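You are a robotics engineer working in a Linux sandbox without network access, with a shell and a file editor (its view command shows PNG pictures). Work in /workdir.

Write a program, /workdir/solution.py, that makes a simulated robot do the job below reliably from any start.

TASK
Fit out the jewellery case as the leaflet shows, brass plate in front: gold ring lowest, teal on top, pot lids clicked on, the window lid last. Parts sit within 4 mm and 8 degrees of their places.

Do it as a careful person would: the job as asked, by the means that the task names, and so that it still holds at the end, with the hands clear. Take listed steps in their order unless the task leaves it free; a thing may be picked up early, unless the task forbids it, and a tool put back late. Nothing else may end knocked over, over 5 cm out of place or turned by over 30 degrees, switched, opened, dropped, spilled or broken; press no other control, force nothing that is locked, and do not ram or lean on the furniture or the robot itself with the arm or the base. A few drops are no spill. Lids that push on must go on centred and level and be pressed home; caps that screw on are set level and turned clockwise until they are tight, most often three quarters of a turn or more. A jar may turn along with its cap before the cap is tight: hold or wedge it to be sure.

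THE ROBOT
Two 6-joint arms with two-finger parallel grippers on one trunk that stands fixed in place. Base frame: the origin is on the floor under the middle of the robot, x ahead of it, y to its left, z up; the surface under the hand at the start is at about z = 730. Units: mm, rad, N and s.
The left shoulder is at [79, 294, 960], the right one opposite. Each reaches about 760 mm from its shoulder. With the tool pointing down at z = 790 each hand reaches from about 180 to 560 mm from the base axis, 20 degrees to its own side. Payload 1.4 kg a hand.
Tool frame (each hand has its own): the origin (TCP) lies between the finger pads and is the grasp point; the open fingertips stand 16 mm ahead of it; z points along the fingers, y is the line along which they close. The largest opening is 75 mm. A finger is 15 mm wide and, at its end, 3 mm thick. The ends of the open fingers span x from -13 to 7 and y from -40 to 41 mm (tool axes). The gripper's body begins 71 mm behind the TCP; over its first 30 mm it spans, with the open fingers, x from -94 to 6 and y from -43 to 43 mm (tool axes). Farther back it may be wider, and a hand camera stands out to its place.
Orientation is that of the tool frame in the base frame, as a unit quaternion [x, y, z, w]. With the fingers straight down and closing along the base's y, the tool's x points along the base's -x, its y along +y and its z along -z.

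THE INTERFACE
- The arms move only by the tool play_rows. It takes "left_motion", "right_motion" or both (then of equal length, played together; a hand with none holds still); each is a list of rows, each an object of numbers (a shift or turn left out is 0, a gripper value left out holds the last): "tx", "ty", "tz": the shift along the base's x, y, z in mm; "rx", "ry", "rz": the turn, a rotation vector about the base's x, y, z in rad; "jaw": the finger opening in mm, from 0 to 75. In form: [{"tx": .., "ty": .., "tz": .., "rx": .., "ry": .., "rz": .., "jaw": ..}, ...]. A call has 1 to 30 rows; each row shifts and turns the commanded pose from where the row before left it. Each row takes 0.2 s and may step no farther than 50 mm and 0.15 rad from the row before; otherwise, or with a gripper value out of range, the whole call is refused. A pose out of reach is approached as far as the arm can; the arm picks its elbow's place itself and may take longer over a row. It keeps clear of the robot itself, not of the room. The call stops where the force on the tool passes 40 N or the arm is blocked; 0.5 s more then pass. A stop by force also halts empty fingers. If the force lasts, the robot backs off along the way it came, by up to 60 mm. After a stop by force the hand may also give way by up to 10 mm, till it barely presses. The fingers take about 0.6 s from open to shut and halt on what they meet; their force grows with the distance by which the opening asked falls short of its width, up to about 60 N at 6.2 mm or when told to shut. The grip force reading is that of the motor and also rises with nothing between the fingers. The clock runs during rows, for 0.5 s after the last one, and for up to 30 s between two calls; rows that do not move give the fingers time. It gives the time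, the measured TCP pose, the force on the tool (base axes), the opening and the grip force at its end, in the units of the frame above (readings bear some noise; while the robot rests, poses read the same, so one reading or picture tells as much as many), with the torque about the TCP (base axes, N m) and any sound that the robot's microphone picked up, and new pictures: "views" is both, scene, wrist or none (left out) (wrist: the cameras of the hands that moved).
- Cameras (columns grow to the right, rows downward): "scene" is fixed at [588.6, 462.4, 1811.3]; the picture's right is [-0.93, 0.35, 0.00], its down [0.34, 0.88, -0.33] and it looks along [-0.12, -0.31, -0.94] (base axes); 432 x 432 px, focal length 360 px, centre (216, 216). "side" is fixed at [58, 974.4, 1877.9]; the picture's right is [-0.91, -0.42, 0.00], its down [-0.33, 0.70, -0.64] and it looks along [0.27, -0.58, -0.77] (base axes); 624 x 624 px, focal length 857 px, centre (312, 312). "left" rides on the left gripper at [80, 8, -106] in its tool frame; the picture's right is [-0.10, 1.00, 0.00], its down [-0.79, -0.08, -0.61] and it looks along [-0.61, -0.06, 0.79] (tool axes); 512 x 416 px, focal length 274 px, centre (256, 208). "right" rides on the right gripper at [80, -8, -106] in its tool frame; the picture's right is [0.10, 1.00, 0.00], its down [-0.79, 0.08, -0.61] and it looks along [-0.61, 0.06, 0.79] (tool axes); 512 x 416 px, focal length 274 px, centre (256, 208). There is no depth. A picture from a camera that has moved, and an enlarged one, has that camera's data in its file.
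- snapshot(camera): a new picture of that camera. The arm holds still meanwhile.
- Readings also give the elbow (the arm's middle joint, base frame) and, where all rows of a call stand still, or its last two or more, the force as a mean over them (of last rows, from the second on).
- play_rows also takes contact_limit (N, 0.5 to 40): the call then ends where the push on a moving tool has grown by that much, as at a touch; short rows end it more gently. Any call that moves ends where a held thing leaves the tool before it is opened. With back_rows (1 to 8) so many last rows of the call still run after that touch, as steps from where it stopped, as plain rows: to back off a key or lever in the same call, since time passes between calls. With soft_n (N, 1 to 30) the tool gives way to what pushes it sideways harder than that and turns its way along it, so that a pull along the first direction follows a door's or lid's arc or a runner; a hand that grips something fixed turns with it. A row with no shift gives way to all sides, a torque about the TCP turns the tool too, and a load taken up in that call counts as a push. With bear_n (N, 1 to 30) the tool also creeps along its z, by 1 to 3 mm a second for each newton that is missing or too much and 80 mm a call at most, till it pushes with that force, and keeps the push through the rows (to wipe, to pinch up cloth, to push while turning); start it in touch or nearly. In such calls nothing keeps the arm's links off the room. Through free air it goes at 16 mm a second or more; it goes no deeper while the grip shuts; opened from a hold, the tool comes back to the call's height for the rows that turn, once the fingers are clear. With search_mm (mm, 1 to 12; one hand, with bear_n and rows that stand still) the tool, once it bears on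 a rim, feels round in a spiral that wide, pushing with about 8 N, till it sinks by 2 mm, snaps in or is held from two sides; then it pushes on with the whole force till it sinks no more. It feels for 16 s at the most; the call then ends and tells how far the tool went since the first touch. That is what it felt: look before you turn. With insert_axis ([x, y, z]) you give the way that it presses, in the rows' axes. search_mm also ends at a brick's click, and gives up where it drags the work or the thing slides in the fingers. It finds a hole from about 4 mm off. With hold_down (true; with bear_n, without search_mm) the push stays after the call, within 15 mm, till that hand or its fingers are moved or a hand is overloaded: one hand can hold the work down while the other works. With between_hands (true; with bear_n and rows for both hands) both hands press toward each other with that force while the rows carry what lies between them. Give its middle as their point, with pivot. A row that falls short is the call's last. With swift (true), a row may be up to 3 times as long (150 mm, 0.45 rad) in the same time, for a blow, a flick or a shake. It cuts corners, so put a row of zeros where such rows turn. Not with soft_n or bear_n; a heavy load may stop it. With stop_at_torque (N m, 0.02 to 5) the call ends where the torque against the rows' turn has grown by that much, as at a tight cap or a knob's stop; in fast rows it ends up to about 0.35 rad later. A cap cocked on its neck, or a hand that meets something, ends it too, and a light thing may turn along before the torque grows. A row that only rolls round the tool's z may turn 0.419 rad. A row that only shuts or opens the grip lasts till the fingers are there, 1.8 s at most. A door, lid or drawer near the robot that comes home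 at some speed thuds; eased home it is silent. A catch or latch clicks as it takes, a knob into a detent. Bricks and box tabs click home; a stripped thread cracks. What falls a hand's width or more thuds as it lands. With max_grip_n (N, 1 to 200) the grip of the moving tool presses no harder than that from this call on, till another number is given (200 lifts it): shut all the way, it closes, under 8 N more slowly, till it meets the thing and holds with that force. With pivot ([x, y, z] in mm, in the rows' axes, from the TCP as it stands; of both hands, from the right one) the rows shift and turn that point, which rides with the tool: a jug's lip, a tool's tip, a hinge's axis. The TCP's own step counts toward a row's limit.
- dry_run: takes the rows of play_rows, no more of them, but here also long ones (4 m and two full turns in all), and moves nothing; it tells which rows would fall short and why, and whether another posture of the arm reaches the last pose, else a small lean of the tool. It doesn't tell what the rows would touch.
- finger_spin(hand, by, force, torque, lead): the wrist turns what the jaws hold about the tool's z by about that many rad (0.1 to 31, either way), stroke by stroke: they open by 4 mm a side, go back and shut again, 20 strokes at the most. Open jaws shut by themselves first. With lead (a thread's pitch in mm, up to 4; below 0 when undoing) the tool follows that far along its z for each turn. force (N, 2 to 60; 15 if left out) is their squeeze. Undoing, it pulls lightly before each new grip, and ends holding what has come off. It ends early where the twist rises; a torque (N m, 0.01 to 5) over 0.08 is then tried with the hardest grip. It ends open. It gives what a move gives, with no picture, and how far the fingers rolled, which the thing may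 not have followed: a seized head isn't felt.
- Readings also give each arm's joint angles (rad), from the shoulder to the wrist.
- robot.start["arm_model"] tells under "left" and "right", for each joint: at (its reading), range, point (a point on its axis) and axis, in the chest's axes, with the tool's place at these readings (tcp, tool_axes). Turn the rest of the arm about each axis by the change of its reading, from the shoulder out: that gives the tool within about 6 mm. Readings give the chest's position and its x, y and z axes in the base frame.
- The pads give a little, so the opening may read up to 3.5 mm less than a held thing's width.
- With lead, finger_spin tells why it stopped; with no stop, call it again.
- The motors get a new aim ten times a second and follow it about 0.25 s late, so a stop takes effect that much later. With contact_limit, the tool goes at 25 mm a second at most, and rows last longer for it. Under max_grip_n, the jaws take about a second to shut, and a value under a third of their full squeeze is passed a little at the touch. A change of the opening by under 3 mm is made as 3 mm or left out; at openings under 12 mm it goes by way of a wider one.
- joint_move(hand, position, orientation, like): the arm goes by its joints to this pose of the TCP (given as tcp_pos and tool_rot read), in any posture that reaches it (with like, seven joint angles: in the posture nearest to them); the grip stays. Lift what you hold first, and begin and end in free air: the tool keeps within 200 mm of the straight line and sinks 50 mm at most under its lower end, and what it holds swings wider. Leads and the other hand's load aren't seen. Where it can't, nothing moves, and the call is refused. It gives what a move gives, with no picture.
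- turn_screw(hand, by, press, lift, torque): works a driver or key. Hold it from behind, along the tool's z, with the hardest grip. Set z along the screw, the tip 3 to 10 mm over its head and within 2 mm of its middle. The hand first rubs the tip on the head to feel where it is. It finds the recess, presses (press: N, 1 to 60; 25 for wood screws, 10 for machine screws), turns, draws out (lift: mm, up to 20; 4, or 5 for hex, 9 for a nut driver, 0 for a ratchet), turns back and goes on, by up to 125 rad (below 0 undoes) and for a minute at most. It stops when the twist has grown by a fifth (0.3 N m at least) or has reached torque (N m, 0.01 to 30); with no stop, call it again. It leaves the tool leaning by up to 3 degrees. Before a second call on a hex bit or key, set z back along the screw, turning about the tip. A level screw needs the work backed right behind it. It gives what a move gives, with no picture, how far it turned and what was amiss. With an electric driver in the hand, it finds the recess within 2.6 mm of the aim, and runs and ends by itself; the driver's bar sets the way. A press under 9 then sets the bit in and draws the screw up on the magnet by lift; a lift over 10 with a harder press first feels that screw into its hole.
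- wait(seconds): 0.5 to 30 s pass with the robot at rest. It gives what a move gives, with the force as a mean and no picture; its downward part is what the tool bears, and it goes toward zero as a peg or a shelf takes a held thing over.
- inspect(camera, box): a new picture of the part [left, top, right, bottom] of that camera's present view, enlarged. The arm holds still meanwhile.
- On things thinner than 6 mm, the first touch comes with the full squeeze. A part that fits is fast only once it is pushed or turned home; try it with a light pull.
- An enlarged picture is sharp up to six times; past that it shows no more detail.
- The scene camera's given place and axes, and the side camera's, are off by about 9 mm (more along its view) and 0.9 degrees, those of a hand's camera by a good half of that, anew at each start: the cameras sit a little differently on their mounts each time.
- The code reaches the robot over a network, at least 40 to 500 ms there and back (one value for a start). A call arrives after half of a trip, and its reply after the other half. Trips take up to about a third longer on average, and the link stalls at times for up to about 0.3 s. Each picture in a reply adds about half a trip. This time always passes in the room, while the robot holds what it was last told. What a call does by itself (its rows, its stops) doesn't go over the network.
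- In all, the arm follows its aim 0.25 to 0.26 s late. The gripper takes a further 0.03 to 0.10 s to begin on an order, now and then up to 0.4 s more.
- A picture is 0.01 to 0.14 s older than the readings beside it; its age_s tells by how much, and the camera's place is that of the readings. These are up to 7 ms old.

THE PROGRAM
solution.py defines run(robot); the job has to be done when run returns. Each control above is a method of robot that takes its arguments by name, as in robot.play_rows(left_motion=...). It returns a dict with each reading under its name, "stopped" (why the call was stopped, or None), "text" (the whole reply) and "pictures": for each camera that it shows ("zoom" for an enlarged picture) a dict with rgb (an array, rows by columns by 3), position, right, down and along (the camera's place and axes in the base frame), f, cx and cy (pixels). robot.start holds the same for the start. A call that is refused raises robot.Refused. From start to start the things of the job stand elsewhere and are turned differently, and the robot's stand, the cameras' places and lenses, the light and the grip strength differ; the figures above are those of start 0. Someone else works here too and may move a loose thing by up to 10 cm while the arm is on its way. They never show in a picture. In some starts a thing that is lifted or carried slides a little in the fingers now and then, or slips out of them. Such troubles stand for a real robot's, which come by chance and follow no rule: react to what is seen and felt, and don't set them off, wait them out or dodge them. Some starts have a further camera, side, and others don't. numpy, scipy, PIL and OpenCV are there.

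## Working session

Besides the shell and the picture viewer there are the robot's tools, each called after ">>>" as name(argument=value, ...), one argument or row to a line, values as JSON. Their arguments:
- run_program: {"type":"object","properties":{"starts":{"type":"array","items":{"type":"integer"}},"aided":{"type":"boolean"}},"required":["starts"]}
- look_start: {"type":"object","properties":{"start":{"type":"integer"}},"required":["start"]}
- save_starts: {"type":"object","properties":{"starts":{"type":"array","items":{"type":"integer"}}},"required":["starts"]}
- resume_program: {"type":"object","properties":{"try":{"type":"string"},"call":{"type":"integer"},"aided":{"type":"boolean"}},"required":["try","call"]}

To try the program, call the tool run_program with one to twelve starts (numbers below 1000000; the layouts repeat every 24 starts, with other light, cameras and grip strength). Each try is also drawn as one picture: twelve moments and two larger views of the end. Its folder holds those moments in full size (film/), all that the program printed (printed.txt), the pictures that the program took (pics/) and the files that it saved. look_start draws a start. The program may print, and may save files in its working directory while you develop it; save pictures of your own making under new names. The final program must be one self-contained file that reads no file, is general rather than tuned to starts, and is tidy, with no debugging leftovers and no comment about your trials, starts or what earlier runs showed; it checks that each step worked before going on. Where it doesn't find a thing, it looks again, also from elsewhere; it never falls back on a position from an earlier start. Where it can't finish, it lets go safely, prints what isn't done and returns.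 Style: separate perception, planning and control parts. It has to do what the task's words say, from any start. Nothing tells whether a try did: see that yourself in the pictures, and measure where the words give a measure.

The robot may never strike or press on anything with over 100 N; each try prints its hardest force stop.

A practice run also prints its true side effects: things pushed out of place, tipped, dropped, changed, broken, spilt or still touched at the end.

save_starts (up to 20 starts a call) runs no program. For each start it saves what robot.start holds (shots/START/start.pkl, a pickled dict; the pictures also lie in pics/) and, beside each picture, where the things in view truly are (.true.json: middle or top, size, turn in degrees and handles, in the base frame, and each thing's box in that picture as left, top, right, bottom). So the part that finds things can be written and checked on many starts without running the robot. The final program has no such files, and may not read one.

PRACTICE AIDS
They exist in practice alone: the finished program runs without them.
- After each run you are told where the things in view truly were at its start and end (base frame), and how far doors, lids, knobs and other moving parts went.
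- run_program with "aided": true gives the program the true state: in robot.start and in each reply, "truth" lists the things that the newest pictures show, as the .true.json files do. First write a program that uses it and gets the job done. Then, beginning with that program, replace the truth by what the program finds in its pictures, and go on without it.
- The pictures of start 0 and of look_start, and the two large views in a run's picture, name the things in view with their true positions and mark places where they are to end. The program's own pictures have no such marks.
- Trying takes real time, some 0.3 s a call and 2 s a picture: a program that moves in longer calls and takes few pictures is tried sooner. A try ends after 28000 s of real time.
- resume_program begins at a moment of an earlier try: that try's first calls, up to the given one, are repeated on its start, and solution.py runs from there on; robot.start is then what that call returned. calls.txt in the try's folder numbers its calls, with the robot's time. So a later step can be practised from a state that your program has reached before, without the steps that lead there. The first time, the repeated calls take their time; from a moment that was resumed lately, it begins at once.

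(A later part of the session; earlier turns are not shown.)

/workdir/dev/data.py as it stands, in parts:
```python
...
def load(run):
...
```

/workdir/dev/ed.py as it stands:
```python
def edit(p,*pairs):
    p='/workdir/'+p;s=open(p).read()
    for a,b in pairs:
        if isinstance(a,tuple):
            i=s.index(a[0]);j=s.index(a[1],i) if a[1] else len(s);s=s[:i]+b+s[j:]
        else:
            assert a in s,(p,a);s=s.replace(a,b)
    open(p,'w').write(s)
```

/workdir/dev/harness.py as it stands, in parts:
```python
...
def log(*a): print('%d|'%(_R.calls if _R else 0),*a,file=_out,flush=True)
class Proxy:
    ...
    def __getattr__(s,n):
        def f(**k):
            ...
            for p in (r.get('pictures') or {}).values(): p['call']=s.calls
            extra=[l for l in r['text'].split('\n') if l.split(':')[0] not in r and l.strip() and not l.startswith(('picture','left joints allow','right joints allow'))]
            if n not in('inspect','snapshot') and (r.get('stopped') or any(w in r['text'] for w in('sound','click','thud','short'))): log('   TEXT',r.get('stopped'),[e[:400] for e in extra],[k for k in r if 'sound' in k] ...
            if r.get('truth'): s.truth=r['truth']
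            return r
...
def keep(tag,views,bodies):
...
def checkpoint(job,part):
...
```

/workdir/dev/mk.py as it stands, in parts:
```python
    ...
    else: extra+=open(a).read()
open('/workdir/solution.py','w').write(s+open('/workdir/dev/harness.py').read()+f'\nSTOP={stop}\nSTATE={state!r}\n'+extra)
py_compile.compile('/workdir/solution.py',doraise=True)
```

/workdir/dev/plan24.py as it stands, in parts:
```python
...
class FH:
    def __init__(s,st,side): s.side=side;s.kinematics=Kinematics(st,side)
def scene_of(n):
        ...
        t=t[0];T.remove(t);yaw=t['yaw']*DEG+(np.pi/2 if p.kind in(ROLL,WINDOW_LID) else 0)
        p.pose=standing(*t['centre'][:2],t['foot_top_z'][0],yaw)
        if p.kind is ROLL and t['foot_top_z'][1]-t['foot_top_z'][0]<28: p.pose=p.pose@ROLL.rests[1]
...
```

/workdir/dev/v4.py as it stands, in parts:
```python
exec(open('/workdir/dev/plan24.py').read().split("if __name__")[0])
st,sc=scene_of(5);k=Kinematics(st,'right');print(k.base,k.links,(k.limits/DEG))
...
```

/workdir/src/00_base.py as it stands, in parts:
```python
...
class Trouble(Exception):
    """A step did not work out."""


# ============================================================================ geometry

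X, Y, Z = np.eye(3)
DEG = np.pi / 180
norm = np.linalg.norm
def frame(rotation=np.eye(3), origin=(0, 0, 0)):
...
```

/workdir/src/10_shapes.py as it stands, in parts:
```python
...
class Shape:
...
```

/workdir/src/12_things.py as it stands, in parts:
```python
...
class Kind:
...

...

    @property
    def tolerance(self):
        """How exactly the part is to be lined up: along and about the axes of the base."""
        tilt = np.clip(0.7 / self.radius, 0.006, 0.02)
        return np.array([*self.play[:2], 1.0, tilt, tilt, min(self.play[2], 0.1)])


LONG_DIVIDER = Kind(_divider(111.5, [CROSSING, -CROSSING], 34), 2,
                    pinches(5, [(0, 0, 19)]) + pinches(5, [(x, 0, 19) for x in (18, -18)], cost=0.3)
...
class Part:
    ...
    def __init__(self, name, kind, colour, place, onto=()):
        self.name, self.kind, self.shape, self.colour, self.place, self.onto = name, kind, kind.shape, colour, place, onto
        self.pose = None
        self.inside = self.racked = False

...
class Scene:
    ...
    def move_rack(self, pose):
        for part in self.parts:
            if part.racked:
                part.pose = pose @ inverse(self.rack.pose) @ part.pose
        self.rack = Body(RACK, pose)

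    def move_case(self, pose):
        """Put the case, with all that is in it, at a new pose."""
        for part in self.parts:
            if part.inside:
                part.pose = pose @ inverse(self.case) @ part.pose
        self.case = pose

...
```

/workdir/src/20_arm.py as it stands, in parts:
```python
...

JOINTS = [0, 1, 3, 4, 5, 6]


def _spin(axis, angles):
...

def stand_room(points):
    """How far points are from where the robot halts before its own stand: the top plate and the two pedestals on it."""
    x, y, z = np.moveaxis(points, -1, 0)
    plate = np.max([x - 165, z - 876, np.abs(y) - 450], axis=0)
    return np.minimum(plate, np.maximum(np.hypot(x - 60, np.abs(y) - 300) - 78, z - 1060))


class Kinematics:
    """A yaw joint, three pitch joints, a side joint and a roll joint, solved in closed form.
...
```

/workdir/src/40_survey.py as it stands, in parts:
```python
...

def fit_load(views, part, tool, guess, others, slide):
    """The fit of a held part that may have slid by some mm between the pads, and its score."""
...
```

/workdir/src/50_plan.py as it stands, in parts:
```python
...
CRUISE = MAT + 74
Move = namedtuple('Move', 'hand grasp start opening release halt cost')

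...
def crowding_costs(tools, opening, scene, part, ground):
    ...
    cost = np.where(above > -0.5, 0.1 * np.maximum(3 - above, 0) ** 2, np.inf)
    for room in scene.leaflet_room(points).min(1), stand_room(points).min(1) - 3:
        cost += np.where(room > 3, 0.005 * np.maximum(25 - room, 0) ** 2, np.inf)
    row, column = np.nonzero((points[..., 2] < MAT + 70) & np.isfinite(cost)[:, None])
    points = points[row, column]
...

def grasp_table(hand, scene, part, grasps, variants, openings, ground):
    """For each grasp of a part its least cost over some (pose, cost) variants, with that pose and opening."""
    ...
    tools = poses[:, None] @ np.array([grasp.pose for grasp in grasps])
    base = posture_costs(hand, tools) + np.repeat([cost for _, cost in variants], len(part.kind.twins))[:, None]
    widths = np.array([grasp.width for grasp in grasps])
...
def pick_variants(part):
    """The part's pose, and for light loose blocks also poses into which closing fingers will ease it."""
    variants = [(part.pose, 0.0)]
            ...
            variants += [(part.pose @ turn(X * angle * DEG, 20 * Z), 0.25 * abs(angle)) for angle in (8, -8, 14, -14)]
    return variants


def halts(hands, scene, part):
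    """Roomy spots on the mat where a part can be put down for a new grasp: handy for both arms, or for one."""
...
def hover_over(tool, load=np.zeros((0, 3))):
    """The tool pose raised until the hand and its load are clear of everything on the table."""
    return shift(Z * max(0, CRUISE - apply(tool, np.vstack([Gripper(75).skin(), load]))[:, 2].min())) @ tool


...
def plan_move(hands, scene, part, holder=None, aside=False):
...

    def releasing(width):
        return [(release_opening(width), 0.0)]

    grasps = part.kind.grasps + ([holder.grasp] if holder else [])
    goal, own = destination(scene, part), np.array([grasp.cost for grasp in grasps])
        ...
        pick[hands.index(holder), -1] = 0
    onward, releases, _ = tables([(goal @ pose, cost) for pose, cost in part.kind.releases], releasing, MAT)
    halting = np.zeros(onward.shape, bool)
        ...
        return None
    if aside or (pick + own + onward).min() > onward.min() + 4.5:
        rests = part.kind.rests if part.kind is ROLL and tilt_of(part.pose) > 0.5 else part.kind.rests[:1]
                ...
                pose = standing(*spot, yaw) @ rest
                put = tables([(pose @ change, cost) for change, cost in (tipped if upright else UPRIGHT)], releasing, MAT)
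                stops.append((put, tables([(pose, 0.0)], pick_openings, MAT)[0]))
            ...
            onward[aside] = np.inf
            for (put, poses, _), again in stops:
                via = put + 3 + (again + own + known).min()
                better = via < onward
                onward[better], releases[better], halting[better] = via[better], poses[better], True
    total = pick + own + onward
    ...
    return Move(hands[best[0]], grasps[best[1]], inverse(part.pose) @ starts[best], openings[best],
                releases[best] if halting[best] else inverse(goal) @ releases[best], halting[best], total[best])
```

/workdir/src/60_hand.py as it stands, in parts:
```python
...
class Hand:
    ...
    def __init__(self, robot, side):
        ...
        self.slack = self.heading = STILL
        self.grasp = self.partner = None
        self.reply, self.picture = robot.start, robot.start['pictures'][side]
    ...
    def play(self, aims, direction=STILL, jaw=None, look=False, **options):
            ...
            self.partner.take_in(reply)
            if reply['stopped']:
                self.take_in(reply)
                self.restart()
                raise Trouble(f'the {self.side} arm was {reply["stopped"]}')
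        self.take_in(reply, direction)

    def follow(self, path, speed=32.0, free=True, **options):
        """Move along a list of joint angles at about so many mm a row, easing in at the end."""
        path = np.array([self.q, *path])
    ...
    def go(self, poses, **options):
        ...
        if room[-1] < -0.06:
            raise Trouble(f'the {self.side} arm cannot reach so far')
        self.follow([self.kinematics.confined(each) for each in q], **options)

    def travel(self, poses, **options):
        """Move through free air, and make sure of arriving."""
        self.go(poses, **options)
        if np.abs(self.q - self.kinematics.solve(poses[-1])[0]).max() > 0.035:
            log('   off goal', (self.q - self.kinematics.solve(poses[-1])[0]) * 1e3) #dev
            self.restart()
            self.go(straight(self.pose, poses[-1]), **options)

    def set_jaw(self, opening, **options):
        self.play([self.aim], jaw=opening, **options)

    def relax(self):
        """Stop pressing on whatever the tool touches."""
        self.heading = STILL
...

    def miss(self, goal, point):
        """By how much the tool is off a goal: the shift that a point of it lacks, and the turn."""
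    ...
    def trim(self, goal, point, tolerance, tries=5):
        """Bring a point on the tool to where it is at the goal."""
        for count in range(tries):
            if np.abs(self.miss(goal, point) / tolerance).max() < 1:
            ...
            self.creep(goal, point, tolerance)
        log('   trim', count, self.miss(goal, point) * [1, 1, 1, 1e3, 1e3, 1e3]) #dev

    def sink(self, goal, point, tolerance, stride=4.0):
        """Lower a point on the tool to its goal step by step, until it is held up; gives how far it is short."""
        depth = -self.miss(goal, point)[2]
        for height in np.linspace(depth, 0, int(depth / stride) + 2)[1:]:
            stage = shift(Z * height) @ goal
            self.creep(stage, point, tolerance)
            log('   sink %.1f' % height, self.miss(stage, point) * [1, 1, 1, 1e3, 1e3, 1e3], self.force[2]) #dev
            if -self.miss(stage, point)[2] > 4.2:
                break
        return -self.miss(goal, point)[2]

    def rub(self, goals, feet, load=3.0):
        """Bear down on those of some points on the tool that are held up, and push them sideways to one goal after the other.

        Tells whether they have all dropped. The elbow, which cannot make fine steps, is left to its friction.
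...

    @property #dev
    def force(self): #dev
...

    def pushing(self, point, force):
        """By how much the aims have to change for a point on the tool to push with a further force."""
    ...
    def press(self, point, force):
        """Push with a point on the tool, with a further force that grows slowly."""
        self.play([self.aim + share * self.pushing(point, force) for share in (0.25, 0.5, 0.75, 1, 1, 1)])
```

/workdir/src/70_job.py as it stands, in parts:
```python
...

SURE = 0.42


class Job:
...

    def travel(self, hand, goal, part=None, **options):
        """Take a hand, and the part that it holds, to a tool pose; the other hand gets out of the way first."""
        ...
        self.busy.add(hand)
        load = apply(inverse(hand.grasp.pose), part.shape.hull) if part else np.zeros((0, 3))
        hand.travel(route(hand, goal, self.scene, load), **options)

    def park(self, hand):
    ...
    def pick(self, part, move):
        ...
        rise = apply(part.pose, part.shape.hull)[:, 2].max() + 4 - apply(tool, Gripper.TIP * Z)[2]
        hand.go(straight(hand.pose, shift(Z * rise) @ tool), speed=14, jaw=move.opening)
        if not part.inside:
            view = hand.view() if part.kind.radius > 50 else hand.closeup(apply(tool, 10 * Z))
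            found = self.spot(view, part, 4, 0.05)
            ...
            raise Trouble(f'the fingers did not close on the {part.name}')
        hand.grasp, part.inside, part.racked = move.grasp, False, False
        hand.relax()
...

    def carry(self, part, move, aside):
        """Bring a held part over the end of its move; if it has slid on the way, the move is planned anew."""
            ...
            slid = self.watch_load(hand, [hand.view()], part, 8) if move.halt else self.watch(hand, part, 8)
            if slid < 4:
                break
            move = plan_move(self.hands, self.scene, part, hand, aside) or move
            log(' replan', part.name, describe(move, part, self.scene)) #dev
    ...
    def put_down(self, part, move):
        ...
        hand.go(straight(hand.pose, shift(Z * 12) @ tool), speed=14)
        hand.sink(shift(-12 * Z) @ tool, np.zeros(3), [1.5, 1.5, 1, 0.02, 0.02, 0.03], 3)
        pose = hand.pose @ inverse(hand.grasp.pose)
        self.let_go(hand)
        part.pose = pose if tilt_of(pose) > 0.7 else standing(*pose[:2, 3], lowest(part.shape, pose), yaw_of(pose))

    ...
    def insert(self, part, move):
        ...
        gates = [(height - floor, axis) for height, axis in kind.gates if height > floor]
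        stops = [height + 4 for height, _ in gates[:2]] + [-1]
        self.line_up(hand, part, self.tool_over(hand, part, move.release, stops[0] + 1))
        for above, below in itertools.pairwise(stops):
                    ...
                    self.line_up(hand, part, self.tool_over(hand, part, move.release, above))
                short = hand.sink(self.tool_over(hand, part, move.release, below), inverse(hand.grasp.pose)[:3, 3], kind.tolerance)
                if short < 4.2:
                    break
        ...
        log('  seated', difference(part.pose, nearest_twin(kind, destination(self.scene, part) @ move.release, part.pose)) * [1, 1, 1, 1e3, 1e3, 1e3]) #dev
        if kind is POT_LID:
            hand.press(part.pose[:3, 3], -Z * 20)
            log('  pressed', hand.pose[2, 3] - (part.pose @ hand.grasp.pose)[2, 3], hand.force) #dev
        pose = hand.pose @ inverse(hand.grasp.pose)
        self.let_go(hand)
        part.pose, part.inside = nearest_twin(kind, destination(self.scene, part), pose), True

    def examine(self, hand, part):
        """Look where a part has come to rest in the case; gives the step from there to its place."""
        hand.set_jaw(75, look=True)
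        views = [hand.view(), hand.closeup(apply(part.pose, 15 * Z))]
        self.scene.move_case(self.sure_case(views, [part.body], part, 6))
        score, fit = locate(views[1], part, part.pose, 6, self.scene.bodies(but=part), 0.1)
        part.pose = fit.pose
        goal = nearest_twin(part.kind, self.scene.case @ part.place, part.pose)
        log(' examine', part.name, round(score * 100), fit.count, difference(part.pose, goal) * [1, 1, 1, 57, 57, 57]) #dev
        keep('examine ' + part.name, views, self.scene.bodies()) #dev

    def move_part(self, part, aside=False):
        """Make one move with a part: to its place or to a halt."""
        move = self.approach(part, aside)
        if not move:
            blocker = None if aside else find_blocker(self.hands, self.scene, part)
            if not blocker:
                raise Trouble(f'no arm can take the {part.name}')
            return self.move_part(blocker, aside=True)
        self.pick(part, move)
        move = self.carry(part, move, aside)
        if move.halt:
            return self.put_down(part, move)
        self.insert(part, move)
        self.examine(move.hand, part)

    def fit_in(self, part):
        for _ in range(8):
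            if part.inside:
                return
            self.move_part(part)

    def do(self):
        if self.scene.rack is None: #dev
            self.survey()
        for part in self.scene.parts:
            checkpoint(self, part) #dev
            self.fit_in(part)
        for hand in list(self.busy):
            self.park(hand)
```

```bash
cd /workdir; cat tmp/p1.txt | grep -v '^$'; cat > tmp/e.py <<'E'
exec(open('/workdir/dev/ed.py').read())
edit('src/60_hand.py',
("""                raise Trouble(f'the {self.side} arm was {reply["stopped"]}')
""","""                raise Trouble(f'the {self.side} arm stopped: {reply["stopped"]}')
            if 'out of reach' in reply['text']:
                self.take_in(reply)
                return self.restart()
"""),
(("    def sink(self","    def rub(self"),'''    def sink(self, goal, point, tolerance, stride=4.0):
        """Lower a point on the tool to its goal step by step, until it is held up; gives how far it is short."""
        height = least = -self.miss(goal, point)[2]
        waits = 0
        while height > 1.2 and waits < 3:
            stage = shift(Z * max(height - (3 if waits else stride), 0)) @ goal
            self.creep(stage, point, tolerance)
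            height = -self.miss(goal, point)[2]
            log('   sink %.1f' % height, self.miss(stage, point) * [1, 1, 1, 1e3, 1e3, 1e3], self.force[2]) #dev
            waits = 0 if height < least - 1 else waits + 1 + (self.force[2] > 6.5)
            least = min(least, height)
        return height

'''),
(("    @property #dev","    def pushing"),""),
("""    @property
    def body(self):
        return Body(Gripper(self.gap), self.pose)
""","""    @property
    def force(self):
        return np.array(self.reply.get(f'{self.side}_mean force', self.reply[f'{self.side}_force']))

    @property
    def body(self):
        return Body(Gripper(self.gap), self.pose)
"""),
("""        for count in range(tries):""","""        for _ in range(tries):"""),
("log('   trim', count, ","log('   trim', _, "),
)
edit('dev/harness.py',
(("            extra=[l for l","            if r.get('truth')"),"""            extra=[l[:260] for l in r['text'].split('\\n') if l.strip() and not l.startswith(('picture','left joints allow','right joints allow','time:','left_','right_','chest '))]
            if n not in('inspect','snapshot') and (r.get('stopped') or extra): log('   TEXT',r.get('stopped'),extra)
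"""))
edit('src/50_plan.py',
("Move = namedtuple('Move', 'hand grasp start opening release halt cost')","Move = namedtuple('Move', 'hand grasp start opening release parting halt cost')"),
("""def grasp_table(hand""",'''def release_openings(width):
    """Openings with which to let go of a thing, each with its cost."""
    return [(opening, 0.15 * cost) for opening, cost in pick_openings(width)]


def repeat_costs(hand, tools, part):
    """How much each tool pose resembles those with which the hand has had no luck at this part."""
    cost = np.zeros(tools.shape[:-2])
    for side, tool in part.failures:
        turned = norm(tools[..., :3, :3] - tool[:3, :3], axis=(-2, -1)) / 0.4
        cost += 2.5 * (side == hand.side) * np.exp(-turned ** 2 - (norm(tools[..., :3, 3] - tool[:3, 3], axis=-1) / 30) ** 2)
    return cost


def grasp_table(hand'''),
("""    base = posture_costs(hand, tools) + np.repeat(""","""    base = posture_costs(hand, tools) + repeat_costs(hand, tools, part)
    base += np.repeat("""),
("""    def releasing(width):
        return [(release_opening(width), 0.0)]

""",""),
("onward, releases, _ = tables([(goal @ pose, cost) for pose, cost in part.kind.releases], releasing, MAT)","onward, releases, partings = tables([(goal @ pose, cost) for pose, cost in part.kind.releases], release_openings, MAT)"),
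("(tipped if upright else UPRIGHT)], releasing, MAT)","(tipped if upright else UPRIGHT)], release_openings, MAT)"),
("for (put, poses, _), again in stops:","for (put, poses, gaps), again in stops:"),
("onward[better], releases[better], halting[better] = via[better], poses[better], True","onward[better], releases[better], partings[better], halting[better] = via[better], poses[better], gaps[better], True"),
("inverse(goal) @ releases[best], halting[best]","inverse(goal) @ releases[best], partings[best], halting[best]"),
)
edit('src/12_things.py',
("        self.pose = None\n","        self.pose, self.failures = None, []\n"),
)
E
python3 tmp/e.py; grep -n "size\|foot\|kind" shots/9/pics/*scene*.true.json | head -0; python3 - <<'E'
import json,glob
f=glob.glob('/workdir/shots/9/pics/*scene*.true.json')[0]
for t in json.load(open(f))['things']: print({k:v for k,v in t.items() if k!='box'})
E
```

```text
7 [439. 168.] 20 moves 36s
8 [487.  78.] 20 moves 29s
9 [395. 130.] 21 moves 56s
   short divider: ASIDE ring post L w15 o35 s30/30 halt(270,65)t0 c4.0 | L w5 o25 s30/30 halt(210,245)t0 c8.1 | L w5 o25 s15/15 h0 t0 c2.1
10 [548.  97.] 19 moves 18s
11 [437. 227.] 19 moves 27s
{'name': 'walnut jewellery case', 'centre': [394.0, 130.0, 764.0], 'size': [240.0, 172.0, 56.0], 'yaw': -90.0, 'tilt': 0, 'foot_top_z': [736.0, 792.0]}
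{'name': 'long divider', 'centre': [285.0, 410.0, 758.0], 'size': [223.0, 5.0, 34.0], 'yaw': -90.0, 'tilt': 0, 'foot_top_z': [741.0, 775.0]}
{'name': 'short divider', 'centre': [245.0, 410.0, 758.0], 'size': [153.0, 5.0, 34.0], 'yaw': -90.0, 'tilt': 0, 'foot_top_z': [741.0, 775.0]}
{'name': 'short divider', 'centre': [205.0, 410.0, 758.0], 'size': [153.0, 5.0, 34.0], 'yaw': -90.0, 'tilt': 0, 'foot_top_z': [741.0, 775.0]}
{'name': 'pink ring roll', 'centre': [531.0, -310.0, 752.0], 'size': [21.0, 71.0, 36.0], 'yaw': 55.0, 'tilt': 7, 'foot_top_z': [730.0, 774.0]}
{'name': 'pink ring roll', 'centre': [531.0, -243.0, 752.0], 'size': [21.0, 71.0, 36.0], 'yaw': -81.0, 'tilt': 7, 'foot_top_z': [730.0, 774.0]}
{'name': 'pink ring roll', 'centre': [450.0, -160.0, 754.0], 'size': [21.0, 71.0, 36.0], 'yaw': -85.0, 'tilt': 0, 'foot_top_z': [736.0, 772.0]}
{'name': 'blue watch pillow', 'centre': [440.0, -291.0, 754.0], 'size': [62.0, 44.0, 36.0], 'yaw': 50.0, 'tilt': 0, 'foot_top_z': [736.0, 772.0]}
{'name': 'black ring post', 'centre': [209.0, 252.0, 758.0], 'size': [44.0, 44.0, 44.0], 'yaw': 171.0, 'tilt': 0, 'foot_top_z': [736.0, 780.0]}
{'name': 'gold band ring', 'centre': [235.0, 90.0, 740.0], 'size': [24.0, 24.0, 9.0], 'yaw': -90.0, 'tilt': 0, 'foot_top_z': [736.0, 745.0]}
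{'name': 'silver band ring', 'centre': [235.0, 30.0, 740.0], 'size': [24.0, 24.0, 9.0], 'yaw': -90.0, 'tilt': 0, 'foot_top_z': [736.0, 745.0]}
{'name': 'teal band ring', 'centre': [235.0, 150.0, 740.0], 'size': [24.0, 24.0, 9.0], 'yaw': -90.0, 'tilt': 0, 'foot_top_z': [736.0, 745.0]}
{'name': 'white earring pot', 'centre': [363.0, -135.0, 752.0], 'size': [44.0, 44.0, 32.0], 'yaw': 21.0, 'tilt': 0, 'foot_top_z': [736.0, 768.0]}
{'name': 'red earring pot', 'centre': [350.0, -230.0, 752.0], 'size': [44.0, 44.0, 32.0], 'yaw': -90.0, 'tilt': 0, 'foot_top_z': [736.0, 768.0]}
{'name': 'green earring pot', 'centre': [350.0, -60.0, 752.0], 'size': [44.0, 44.0, 32.0], 'yaw': -90.0, 'tilt': 0, 'foot_top_z': [736.0, 768.0]}
{'name': 'window lid', 'centre': [420.0, 410.0, 755.0], 'size': [240.0, 170.0, 39.0], 'yaw': -90.0, 'tilt': 0, 'foot_top_z': [736.0, 775.0]}
```

```bash
cd /workdir; cat runs/021_start9/out.txt | cut -c1-150 | awk -F'|' '($1>=138 && $1<=160) || ($1>=200 && $1<=220)'; grep -E "^ *(14[0-9]|15[0-3])\b" runs/021_start9/calls.txt | cut -c1-200 | head -20
```

```text
142|   case 69 1676 [-1.0  0.2 -0.2 -1.1  6.6 -3.6]
142|  examine short divider 89 128 [ 0.7  0.3  0.4  0.0  0.0  0.1]
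142| === 2 short divider  sim 321 real 283 cpu 20
142|  plan short divider L w5 o25 s0/0 h0 t0 c0.1
144|   rack 80 521 [ 0.2 -0.1  0.1 -0.2  0.3 -0.2]
145|    TEXT None [] []
146|   rack 67 513 [ 0.2  0.3  0.8  0.2  0.0 -0.1]
151|    trim 4 [  0.8  -0.4   1.2 -12.8   7.6  -2.9]
152|    sink 13.5 [  0.1  -1.2  -1.0 -12.9   7.8  -2.9] 3.1
153|    sink 9.0 [ 1.1  0.0 -0.5 -6.0  2.1 -2.0] 2.8
154|    sink 4.5 [ 1.5  0.5  0.7 -2.1 -1.2 -1.6] 2.7
155|    sink 0.0 [ 2.3  1.7  0.6  1.6 -2.8 -1.8] 2.5
156|   gap 3.9 of 5 56.3
159|    off goal [  19.9 -105.1    5.8   42.7  -23.3   16.6]
159|    restart left [ 421.2  179.4  888.5]
200|   case 69 1805 [-0.7  0.1 -0.1  0.3  4.8 -0.8]
200|  examine short divider 89 131 [ 0.8 -0.2 -0.3  0.1  0.0 -0.3]
200| === 3 ring post  sim 403 real 400 cpu 27
200|  plan ring post L w15 o35 s2/0 h0 t0 c0.0
202|    TEXT None [] []
202|    off goal [ 12.9  39.2 -52.7  13.1   4.5 -17.2]
202|    restart left [ 220.5  247.0  833.4]
204|    TEXT None [] []
204|   spot ring post 72 101 [ 3.3 -0.9  0.1 -2.2  1.5  0.1]
204|   spot gold ring 75 65 [ 5.1 -5.6 -0.2 -0.2  0.1 -0.0]
206|   spot ring post 55 195 [ 0.5  0.3  1.7 -0.1 -0.4  0.0]
211|    trim 4 [ 0.7 -0.6  0.7  5.0  1.2 -0.7]
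212|    sink 16.0 [  6.6  -1.7   2.4  -8.9 -30.3 -24.1] 3.7
213|    sink 10.7 [ -0.3   0.5   0.1  -0.6   4.1 -20.7] 3.2
214|    sink 5.3 [ 1.8 -0.6 -0.1 -3.1 -3.3 -4.8] 2.8
215|    sink 0.0 [-1.4  0.9 -1.2  0.1  5.8  3.5] 3.9
216|   gap 13.7 of 15 27.1
219|    off goal [   5.4   61.2 -121.7   63.9   -1.3  -27.1]
219|    restart left [ 447.3  125.0  857.1]
140 320.5 s play_rows
141 321.7 s play_rows
142 321.8 s inspect
143 328.8 s play_rows
144 333.8 s play_rows
145 335.4 s play_rows
146 335.4 s snapshot
147 336.8 s play_rows
148 337.9 s play_rows
149 339.1 s play_rows
150 340.2 s play_rows
151 341.4 s play_rows
152 342.6 s play_rows
153 343.7 s play_rows
```

```bash
cd /workdir; cat > tmp/e.py <<'E'
exec(open('/workdir/dev/ed.py').read())
edit('src/00_base.py',('''    """A step did not work out."""
''','''    """A step did not work out."""


class OutOfReach(Trouble):
    """The robot would not go where it was told."""
'''))
edit('src/60_hand.py',
("""            if reply['stopped']:
                self.take_in(reply)
                self.restart()
                raise Trouble(f'the {self.side} arm stopped: {reply["stopped"]}')
            if 'out of reach' in reply['text']:
                self.take_in(reply)
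                return self.restart()
""","""            if reply['stopped'] or 'out of reach' in reply['text']:
                self.take_in(reply)
                self.restart()
                if reply['stopped']:
                    raise Trouble(f'the {self.side} arm stopped: {reply["stopped"]}')
                raise OutOfReach(f'the {self.side} arm fell short')
"""),
("raise Trouble(f'the {self.side} arm cannot reach so far')","raise OutOfReach(f'the {self.side} arm cannot reach so far')"),
(("    def travel(self","    def set_jaw"),'''    def travel(self, poses, **options):
        """Move through free air, and make sure of arriving."""
        try:
            self.go(poses, **options)
            if np.abs(self.q - self.kinematics.solve(poses[-1])[0]).max() < 0.035:
                return
            log('   off goal', (self.q - self.kinematics.solve(poses[-1])[0]) * 1e3) #dev
            self.restart()
        except OutOfReach:
            pass
        self.go(straight(self.pose, poses[-1]), **options)

'''))
edit('src/20_arm.py',(("def stand_room","class Kinematics"),'''def stand_room(points):
    """How far points are from where the robot halts before its own stand: the top plate and the two pedestals on it."""
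    x, y, z = np.moveaxis(points, -1, 0)
    plate = np.max([x - 163, z - STAND_TOP, np.abs(y) - 450], axis=0)
    return np.minimum(plate, np.maximum(np.hypot(x - 60, np.abs(y) - 300) - 75, z - 1060))


'''),("JOINTS = [0, 1, 3, 4, 5, 6]\n","JOINTS = [0, 1, 3, 4, 5, 6]\nSTAND_TOP = 876.0\n"))
edit('src/50_plan.py',
("""    for room in scene.leaflet_room(points).min(1), stand_room(points).min(1) - 3:
        cost += np.where(room > 3, 0.005 * np.maximum(25 - room, 0) ** 2, np.inf)
""","""    for room in scene.leaflet_room(points).min(1), stand_room(points).min(1) + 3:
        cost += np.where(room > 3, 0.005 * np.maximum(25 - room, 0) ** 2, np.inf)
"""),
("""    return variants


def halts""","""    if part.racked:
        variants += [(part.pose @ turn(X * angle * DEG, 4 * Z), 0.15 * abs(angle)) for angle in (4, -4, 7, -7)]
    return variants


def halts"""),
("and for light loose blocks also poses","and for light blocks and racked dividers also poses"),
("""    return shift(Z * max(0, CRUISE - apply(tool, np.vstack([Gripper(75).skin(), load]))[:, 2].min())) @ tool
""","""    points = apply(tool, np.vstack([Gripper(75).skin(), load]))
    levels = np.where(stand_room(points * [1, 1, 0]) < 15, STAND_TOP + 15, CRUISE)
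    return shift(Z * max(0, (levels - points[:, 2]).max())) @ tool
"""),
("if aside or (pick + own + onward).min() > onward.min() + 4.5:","if aside or (part.kind.radius < 50 and (pick + own + onward).min() > onward.min() + 4.5):"),
)
edit('dev/plan24.py',("p.pose=standing(*t['centre'][:2],t['foot_top_z'][0],yaw)","p.pose=standing(*t['centre'][:2],t['foot_top_z'][0],yaw);p.racked='divider' in p.name"),
("def __init__(s,st,side): s.side=side;","def __init__(s,st,side): s.side=side;"))
E
python3 tmp/e.py; python3 dev/plan24.py 9
```

```text
9 [395. 130.] 19 moves 55s
   long divider: L w5 o25 s0/0 h0 t0 c0.2
   short divider: L w5 o25 s0/0 h0 t0 c0.1
   short divider: L w5 o25 s7/0 mis7 h0 t0 c2.3
   ring post: L w15 o35 s15/15 h0 t0 c0.8
   pillow: R w44 o64 s8/11 h0 t8 c1.4
   ring roll: R w21 o41 s37/41 h0 t18 c3.2
   ring roll: R w21 o41 s30/32 h0 t13 c2.1
   ring roll: R w21 o41 s8/8 halt(435,-55)t0 c8.3 | L w21 o41 s0/0 h16 t0 c5.3
   gold ring: L w24 o44 s0/0 h0 t0 c0.6
   silver ring: L w24 o44 s0/0 h0 t0 c0.0
   teal ring: L w24 o44 s0/0 h0 t0 c0.0
   green pot: R w44 o64 s8/8 h0 t0 c0.5
   red pot: R w44 o64 s15/15 h0 t0 c0.6
   white pot: L w44 o64 s15/15 h0 t0 c0.9
   green pot lid: R w44 o64 s8/8 h0 t0 c0.1
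   red pot lid: L w44 o64 s0/0 h0 t0 c0.0
   white pot lid: L w44 o64 s23/23 h0 t0 c0.7
   window lid: L w22 o42 s0/0 h0 t0 c0.0
```

```bash
cd /workdir; cat > tmp/e.py <<'E'
exec(open('/workdir/dev/ed.py').read())
edit('src/60_hand.py',
("self.grasp = self.partner = None","self.grasp = self.load = self.partner = None"),
("""    @property
    def force(self):""","""    @property
    def holding(self):
        return bool(self.grasp) and self.gap > max(self.grasp.width - 4.8, self.grasp.width / 2)

    @property
    def cargo(self):
        \"\"\"Points round the held part, in the tool frame.\"\"\"
        return apply(inverse(self.grasp.pose), self.load.shape.hull) if self.grasp else np.zeros((0, 3))

    @property
    def force(self):"""),
("""    def miss(self""","""    def rise(self):
        \"\"\"Stop pressing, and draw the hand straight up to where it can travel.\"\"\"
        self.relax()
        self.go(straight(self.pose, hover_over(shift(Z * 10) @ self.pose, self.cargo)), speed=12, free=False)

    def miss(self"""),
("""        self.play([self.aim + share * self.pushing(point, force) for share in (0.25, 0.5, 0.75, 1, 1, 1)])
""","""        self.play([self.aim + share * self.pushing(point, force) for share in (0.25, 0.5, 0.75, 1, 1, 1)])
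        return 'click' in self.reply['text']
"""),
("with a further force that grows slowly.","with a further force that grows slowly; tells whether a click was heard."),
)
edit('src/70_job.py',
("def travel(self, hand, goal, part=None, **options):","def travel(self, hand, goal, **options):"),
("""        load = apply(inverse(hand.grasp.pose), part.shape.hull) if part else np.zeros((0, 3))
        hand.travel(route(hand, goal, self.scene, load), **options)""","""        hand.travel(route(hand, goal, self.scene, hand.cargo), **options)"""),
("""            if part.inside:
                self.examine(hand, part)
            elif self.spot(""","""            if part.inside:
                return move
            if self.spot("""),
("""        hand.go(straight(hand.pose, shift(Z * rise) @ tool), speed=14, jaw=move.opening)
        if not part.inside:
""","""        part.failures.append((hand.side, tool))
        hand.set_jaw(move.opening)
        hand.go(straight(hand.pose, shift(Z * rise) @ tool), speed=14)
        if part.inside:
            self.scene.move_case(self.sure_case([hand.view()], [part.body], part, 6))
        else:
"""),
(("        hand.grasp, part.inside, part.racked = move.grasp","    def carry("),'''        hand.grasp, hand.load, part.inside, part.racked = move.grasp, part, False, False
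        part.failures.pop()
        hand.rise()

    def let_go(self, hand, opening):
        hand.relax()
        hand.set_jaw(opening)
        hand.grasp = hand.load = None
        hand.rise()

'''),
("""            load = apply(inverse(hand.grasp.pose), part.shape.hull)
            self.travel(hand, hover_over(release @ hand.grasp.pose, load), part, look=True)
            if hand.gap < hand.grasp.width - 4.8:""","""            self.travel(hand, hover_over(release @ hand.grasp.pose, hand.cargo), look=True)
            if not hand.holding:"""),
("""            if slid < 4:
                break
""","""            if slid < (4 if part.kind.radius < 50 else 8):
                break
"""),
("""        self.let_go(hand)
        part.pose = pose if""","""        self.let_go(hand, move.parting)
        part.pose = pose if"""),
("[1.5, 1.5, 1, 0.02, 0.02, 0.03], 3)","[1.5, 1.5, 1, 0.02, 0.02, 0.03])"),
("""        stops = [height + 4 for height, _ in gates[:2]] + [-1]
""","""        stops = [height + 4 for height, _ in gates[:2]] + [4] * (not kind.snug) + [-1]
"""),
("""inverse(hand.grasp.pose)[:3, 3], kind.tolerance)
                if short""","""inverse(hand.grasp.pose)[:3, 3], kind.tolerance, kind.stride)
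                if short"""),
(("        if kind is POT_LID:\n            hand.press","    def move_part("),'''        if kind is POT_LID:
            self.click_on(hand, part)
        pose = hand.pose @ inverse(hand.grasp.pose)
        self.let_go(hand, move.parting)
        part.pose, part.inside = nearest_twin(kind, destination(self.scene, part), pose), True

    def click_on(self, hand, part):
        """Press a pot lid harder and harder until it clicks."""
        for _ in range(4):
            clicked = hand.press(part.pose[:3, 3], -Z * 7)
            log('  pressed', difference(hand.pose, part.pose @ hand.grasp.pose) * [1, 1, 1, 1e3, 1e3, 1e3], hand.force) #dev
            if clicked:
                return

    # ------------------------------------------------------------------ checking

    def good_view(self, part, known=()):
        """A hand whose camera has been brought to where it shows a part well."""
        spots = apply(part.pose, part.shape.core[:6])
        for hand in self.busy if not known else ():
            if sight((hand.pose @ hand.calibration.mount)[None], spots)[0].mean() > 0.85 and hand.gap > 70:
                return hand
        options = [(hand, *lookout(hand, self.scene, spots, known)) for hand in self.hands]
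        hand, q, _ = max(options, key=lambda option: option[2] * (1 + 0.5 * (option[0] in self.busy)))
        self.look_from(hand, q)
        return hand

    def examine(self, part):
        """Look where a part has come to rest in the case, twice if it seems amiss; gives its error as a share of what is allowed."""
        scene, closeups = self.scene, []
        for _ in range(2):
            hand, before = self.good_view(part, closeups), scene.case
            views = [hand.view(), hand.closeup(apply(part.pose, 15 * Z), max(135, 2.4 * part.kind.radius))]
            scene.move_case(self.sure_case(views, [part.body], part, 8))
            for view in closeups:
                view.move(scene.case @ inverse(before))
            closeups.append(views[1])
            score, fit = fit_seated(closeups, part, scene.bodies(but=part))
            goal = nearest_twin(part.kind, scene.case @ part.place, fit.pose)
            step = difference(fit.pose, goal)
            error = max(norm(step[:3]) / 4, norm(step[3:]) / (8 * DEG))
            log(' examine', part.name, hand.side, round(score * 100), fit.count, step * [1, 1, 1, 57, 57, 57]) #dev
            keep('examine ' + part.name, views, scene.bodies(but=part) + [Body(part.shape, fit.pose)]) #dev
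            if score > SURE and error < GOOD:
                break
        part.pose = fit.pose
        return error if score > 0.3 else np.inf

    # ------------------------------------------------------------------ step by step

'''),
(("    def move_part(",None),'''    def move_part(self, part, aside=False):
        """Make one move with a part: to its place or to a halt."""
        holder = next((hand for hand in self.hands if hand.grasp), None)
        if holder:
            part, aside = holder.load, aside or holder.load is not part
            move = plan_move(self.hands, self.scene, part, holder, aside)
        else:
            move = self.approach(part, aside)
        if not move:
            blocker = None if aside or holder else find_blocker(self.hands, self.scene, part)
            if not blocker:
                raise Trouble(f'no arm can take the {part.name} to its place')
            return self.move_part(blocker, aside=True)
        if not holder:
            self.pick(part, move)
        move = self.carry(part, move, aside)
        (self.put_down if move.halt else self.insert)(part, move)

    def recover(self):
        """After a step that went wrong: draw the hands up, and look for a part that one of them has lost."""
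        for hand in self.busy - {self.helper}:
            lost = hand.load if hand.grasp and not hand.holding else None
            if lost:
                lost.pose, hand.grasp, hand.load = hand.pose @ inverse(hand.grasp.pose), None, None
            elif not hand.grasp and hand.gap < 70:
                hand.set_jaw(hand.gap + 10)
            hand.rise()
            if lost:
                log('LOST', lost.name, lost.pose[:3, 3]) #dev
                self.search(hand, lost)

    def fit_in(self, part):
        """Bring a part to its place and see that it is there, trying again where something goes wrong."""
        repairs = 0
        for _ in range(10):
            try:
                if part.inside:
                    error = self.examine(part)
                    repairs += 1
                    if error < GOOD or (error < 1.1 and (repairs > 2 or not plan_move(self.hands, self.scene, part))):
                        return
                self.move_part(part)
            except Trouble as trouble:
                log('TROUBLE', trouble) #dev
                self.recover()
        raise Trouble(f'the {part.name} could not be brought to its place')

    def do(self):
        if self.scene.rack is None: #dev
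            self.survey()
        for part in self.scene.parts:
            if part.inside: continue #dev
            checkpoint(self, part) #dev
            self.fit_in(part)
        for hand in list(self.busy):
            self.park(hand)
'''),
("SURE = 0.42\n","SURE, GOOD = 0.42, 0.72\n"),
)
edit('src/40_survey.py',("def fit_load(",'''def fit_seated(views, part, others):
    """The fit of a part in the case, at its last pose or else aside of it or higher up, and its score."""
    prior, results = belief([6, 6, 3, 0.1, 0.1, 0.1]), []
    for reach, heights, step in ((4, [0, 3], 1.0), (14, np.arange(0, 37, 3), 1.5)):
        poses = [part.pose @ turn(Z * yaw) for yaw in span(0.02 * reach * (not part.kind.round), 2.5 * step / part.kind.radius)]
        fits = settle(views, part.shape, poses, grid(span(reach, step), span(reach, step), heights), step, prior, others)
        results += [(max(appraise(view, part, fit, others) for view in views), fit) for fit in fits]
        if max(score for score, _ in results) > 0.5:
            break
    return max(results, key=lambda item: item[0])


def fit_load('''))
edit('src/12_things.py',
("""    @property
    def tolerance(self):""","""    @property
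    def snug(self):
        \"\"\"Whether the place itself guides the part over the last few mm.\"\"\"
        return self not in (PILLOW, ROLL)

    @property
    def stride(self):
        \"\"\"The length of the steps in which the part is lowered.\"\"\"
        return 4.5 if self.watched or self is ROLL else 7.0

    @property
    def tolerance(self):"""))
E
python3 tmp/e.py; cat > exp/e10.py <<'E'

def experiment(job):
    job.survey()
    sc=job.scene
    for part in sc.parts:
        if part.kind in (POST,RING,POT,POT_LID,WINDOW_LID):
            checkpoint(job,part);job.fit_in(part)
    for hand in list(job.busy): job.park(hand)
E
python3 dev/mk.py exp/e10.py
```

```text
(no output)
```

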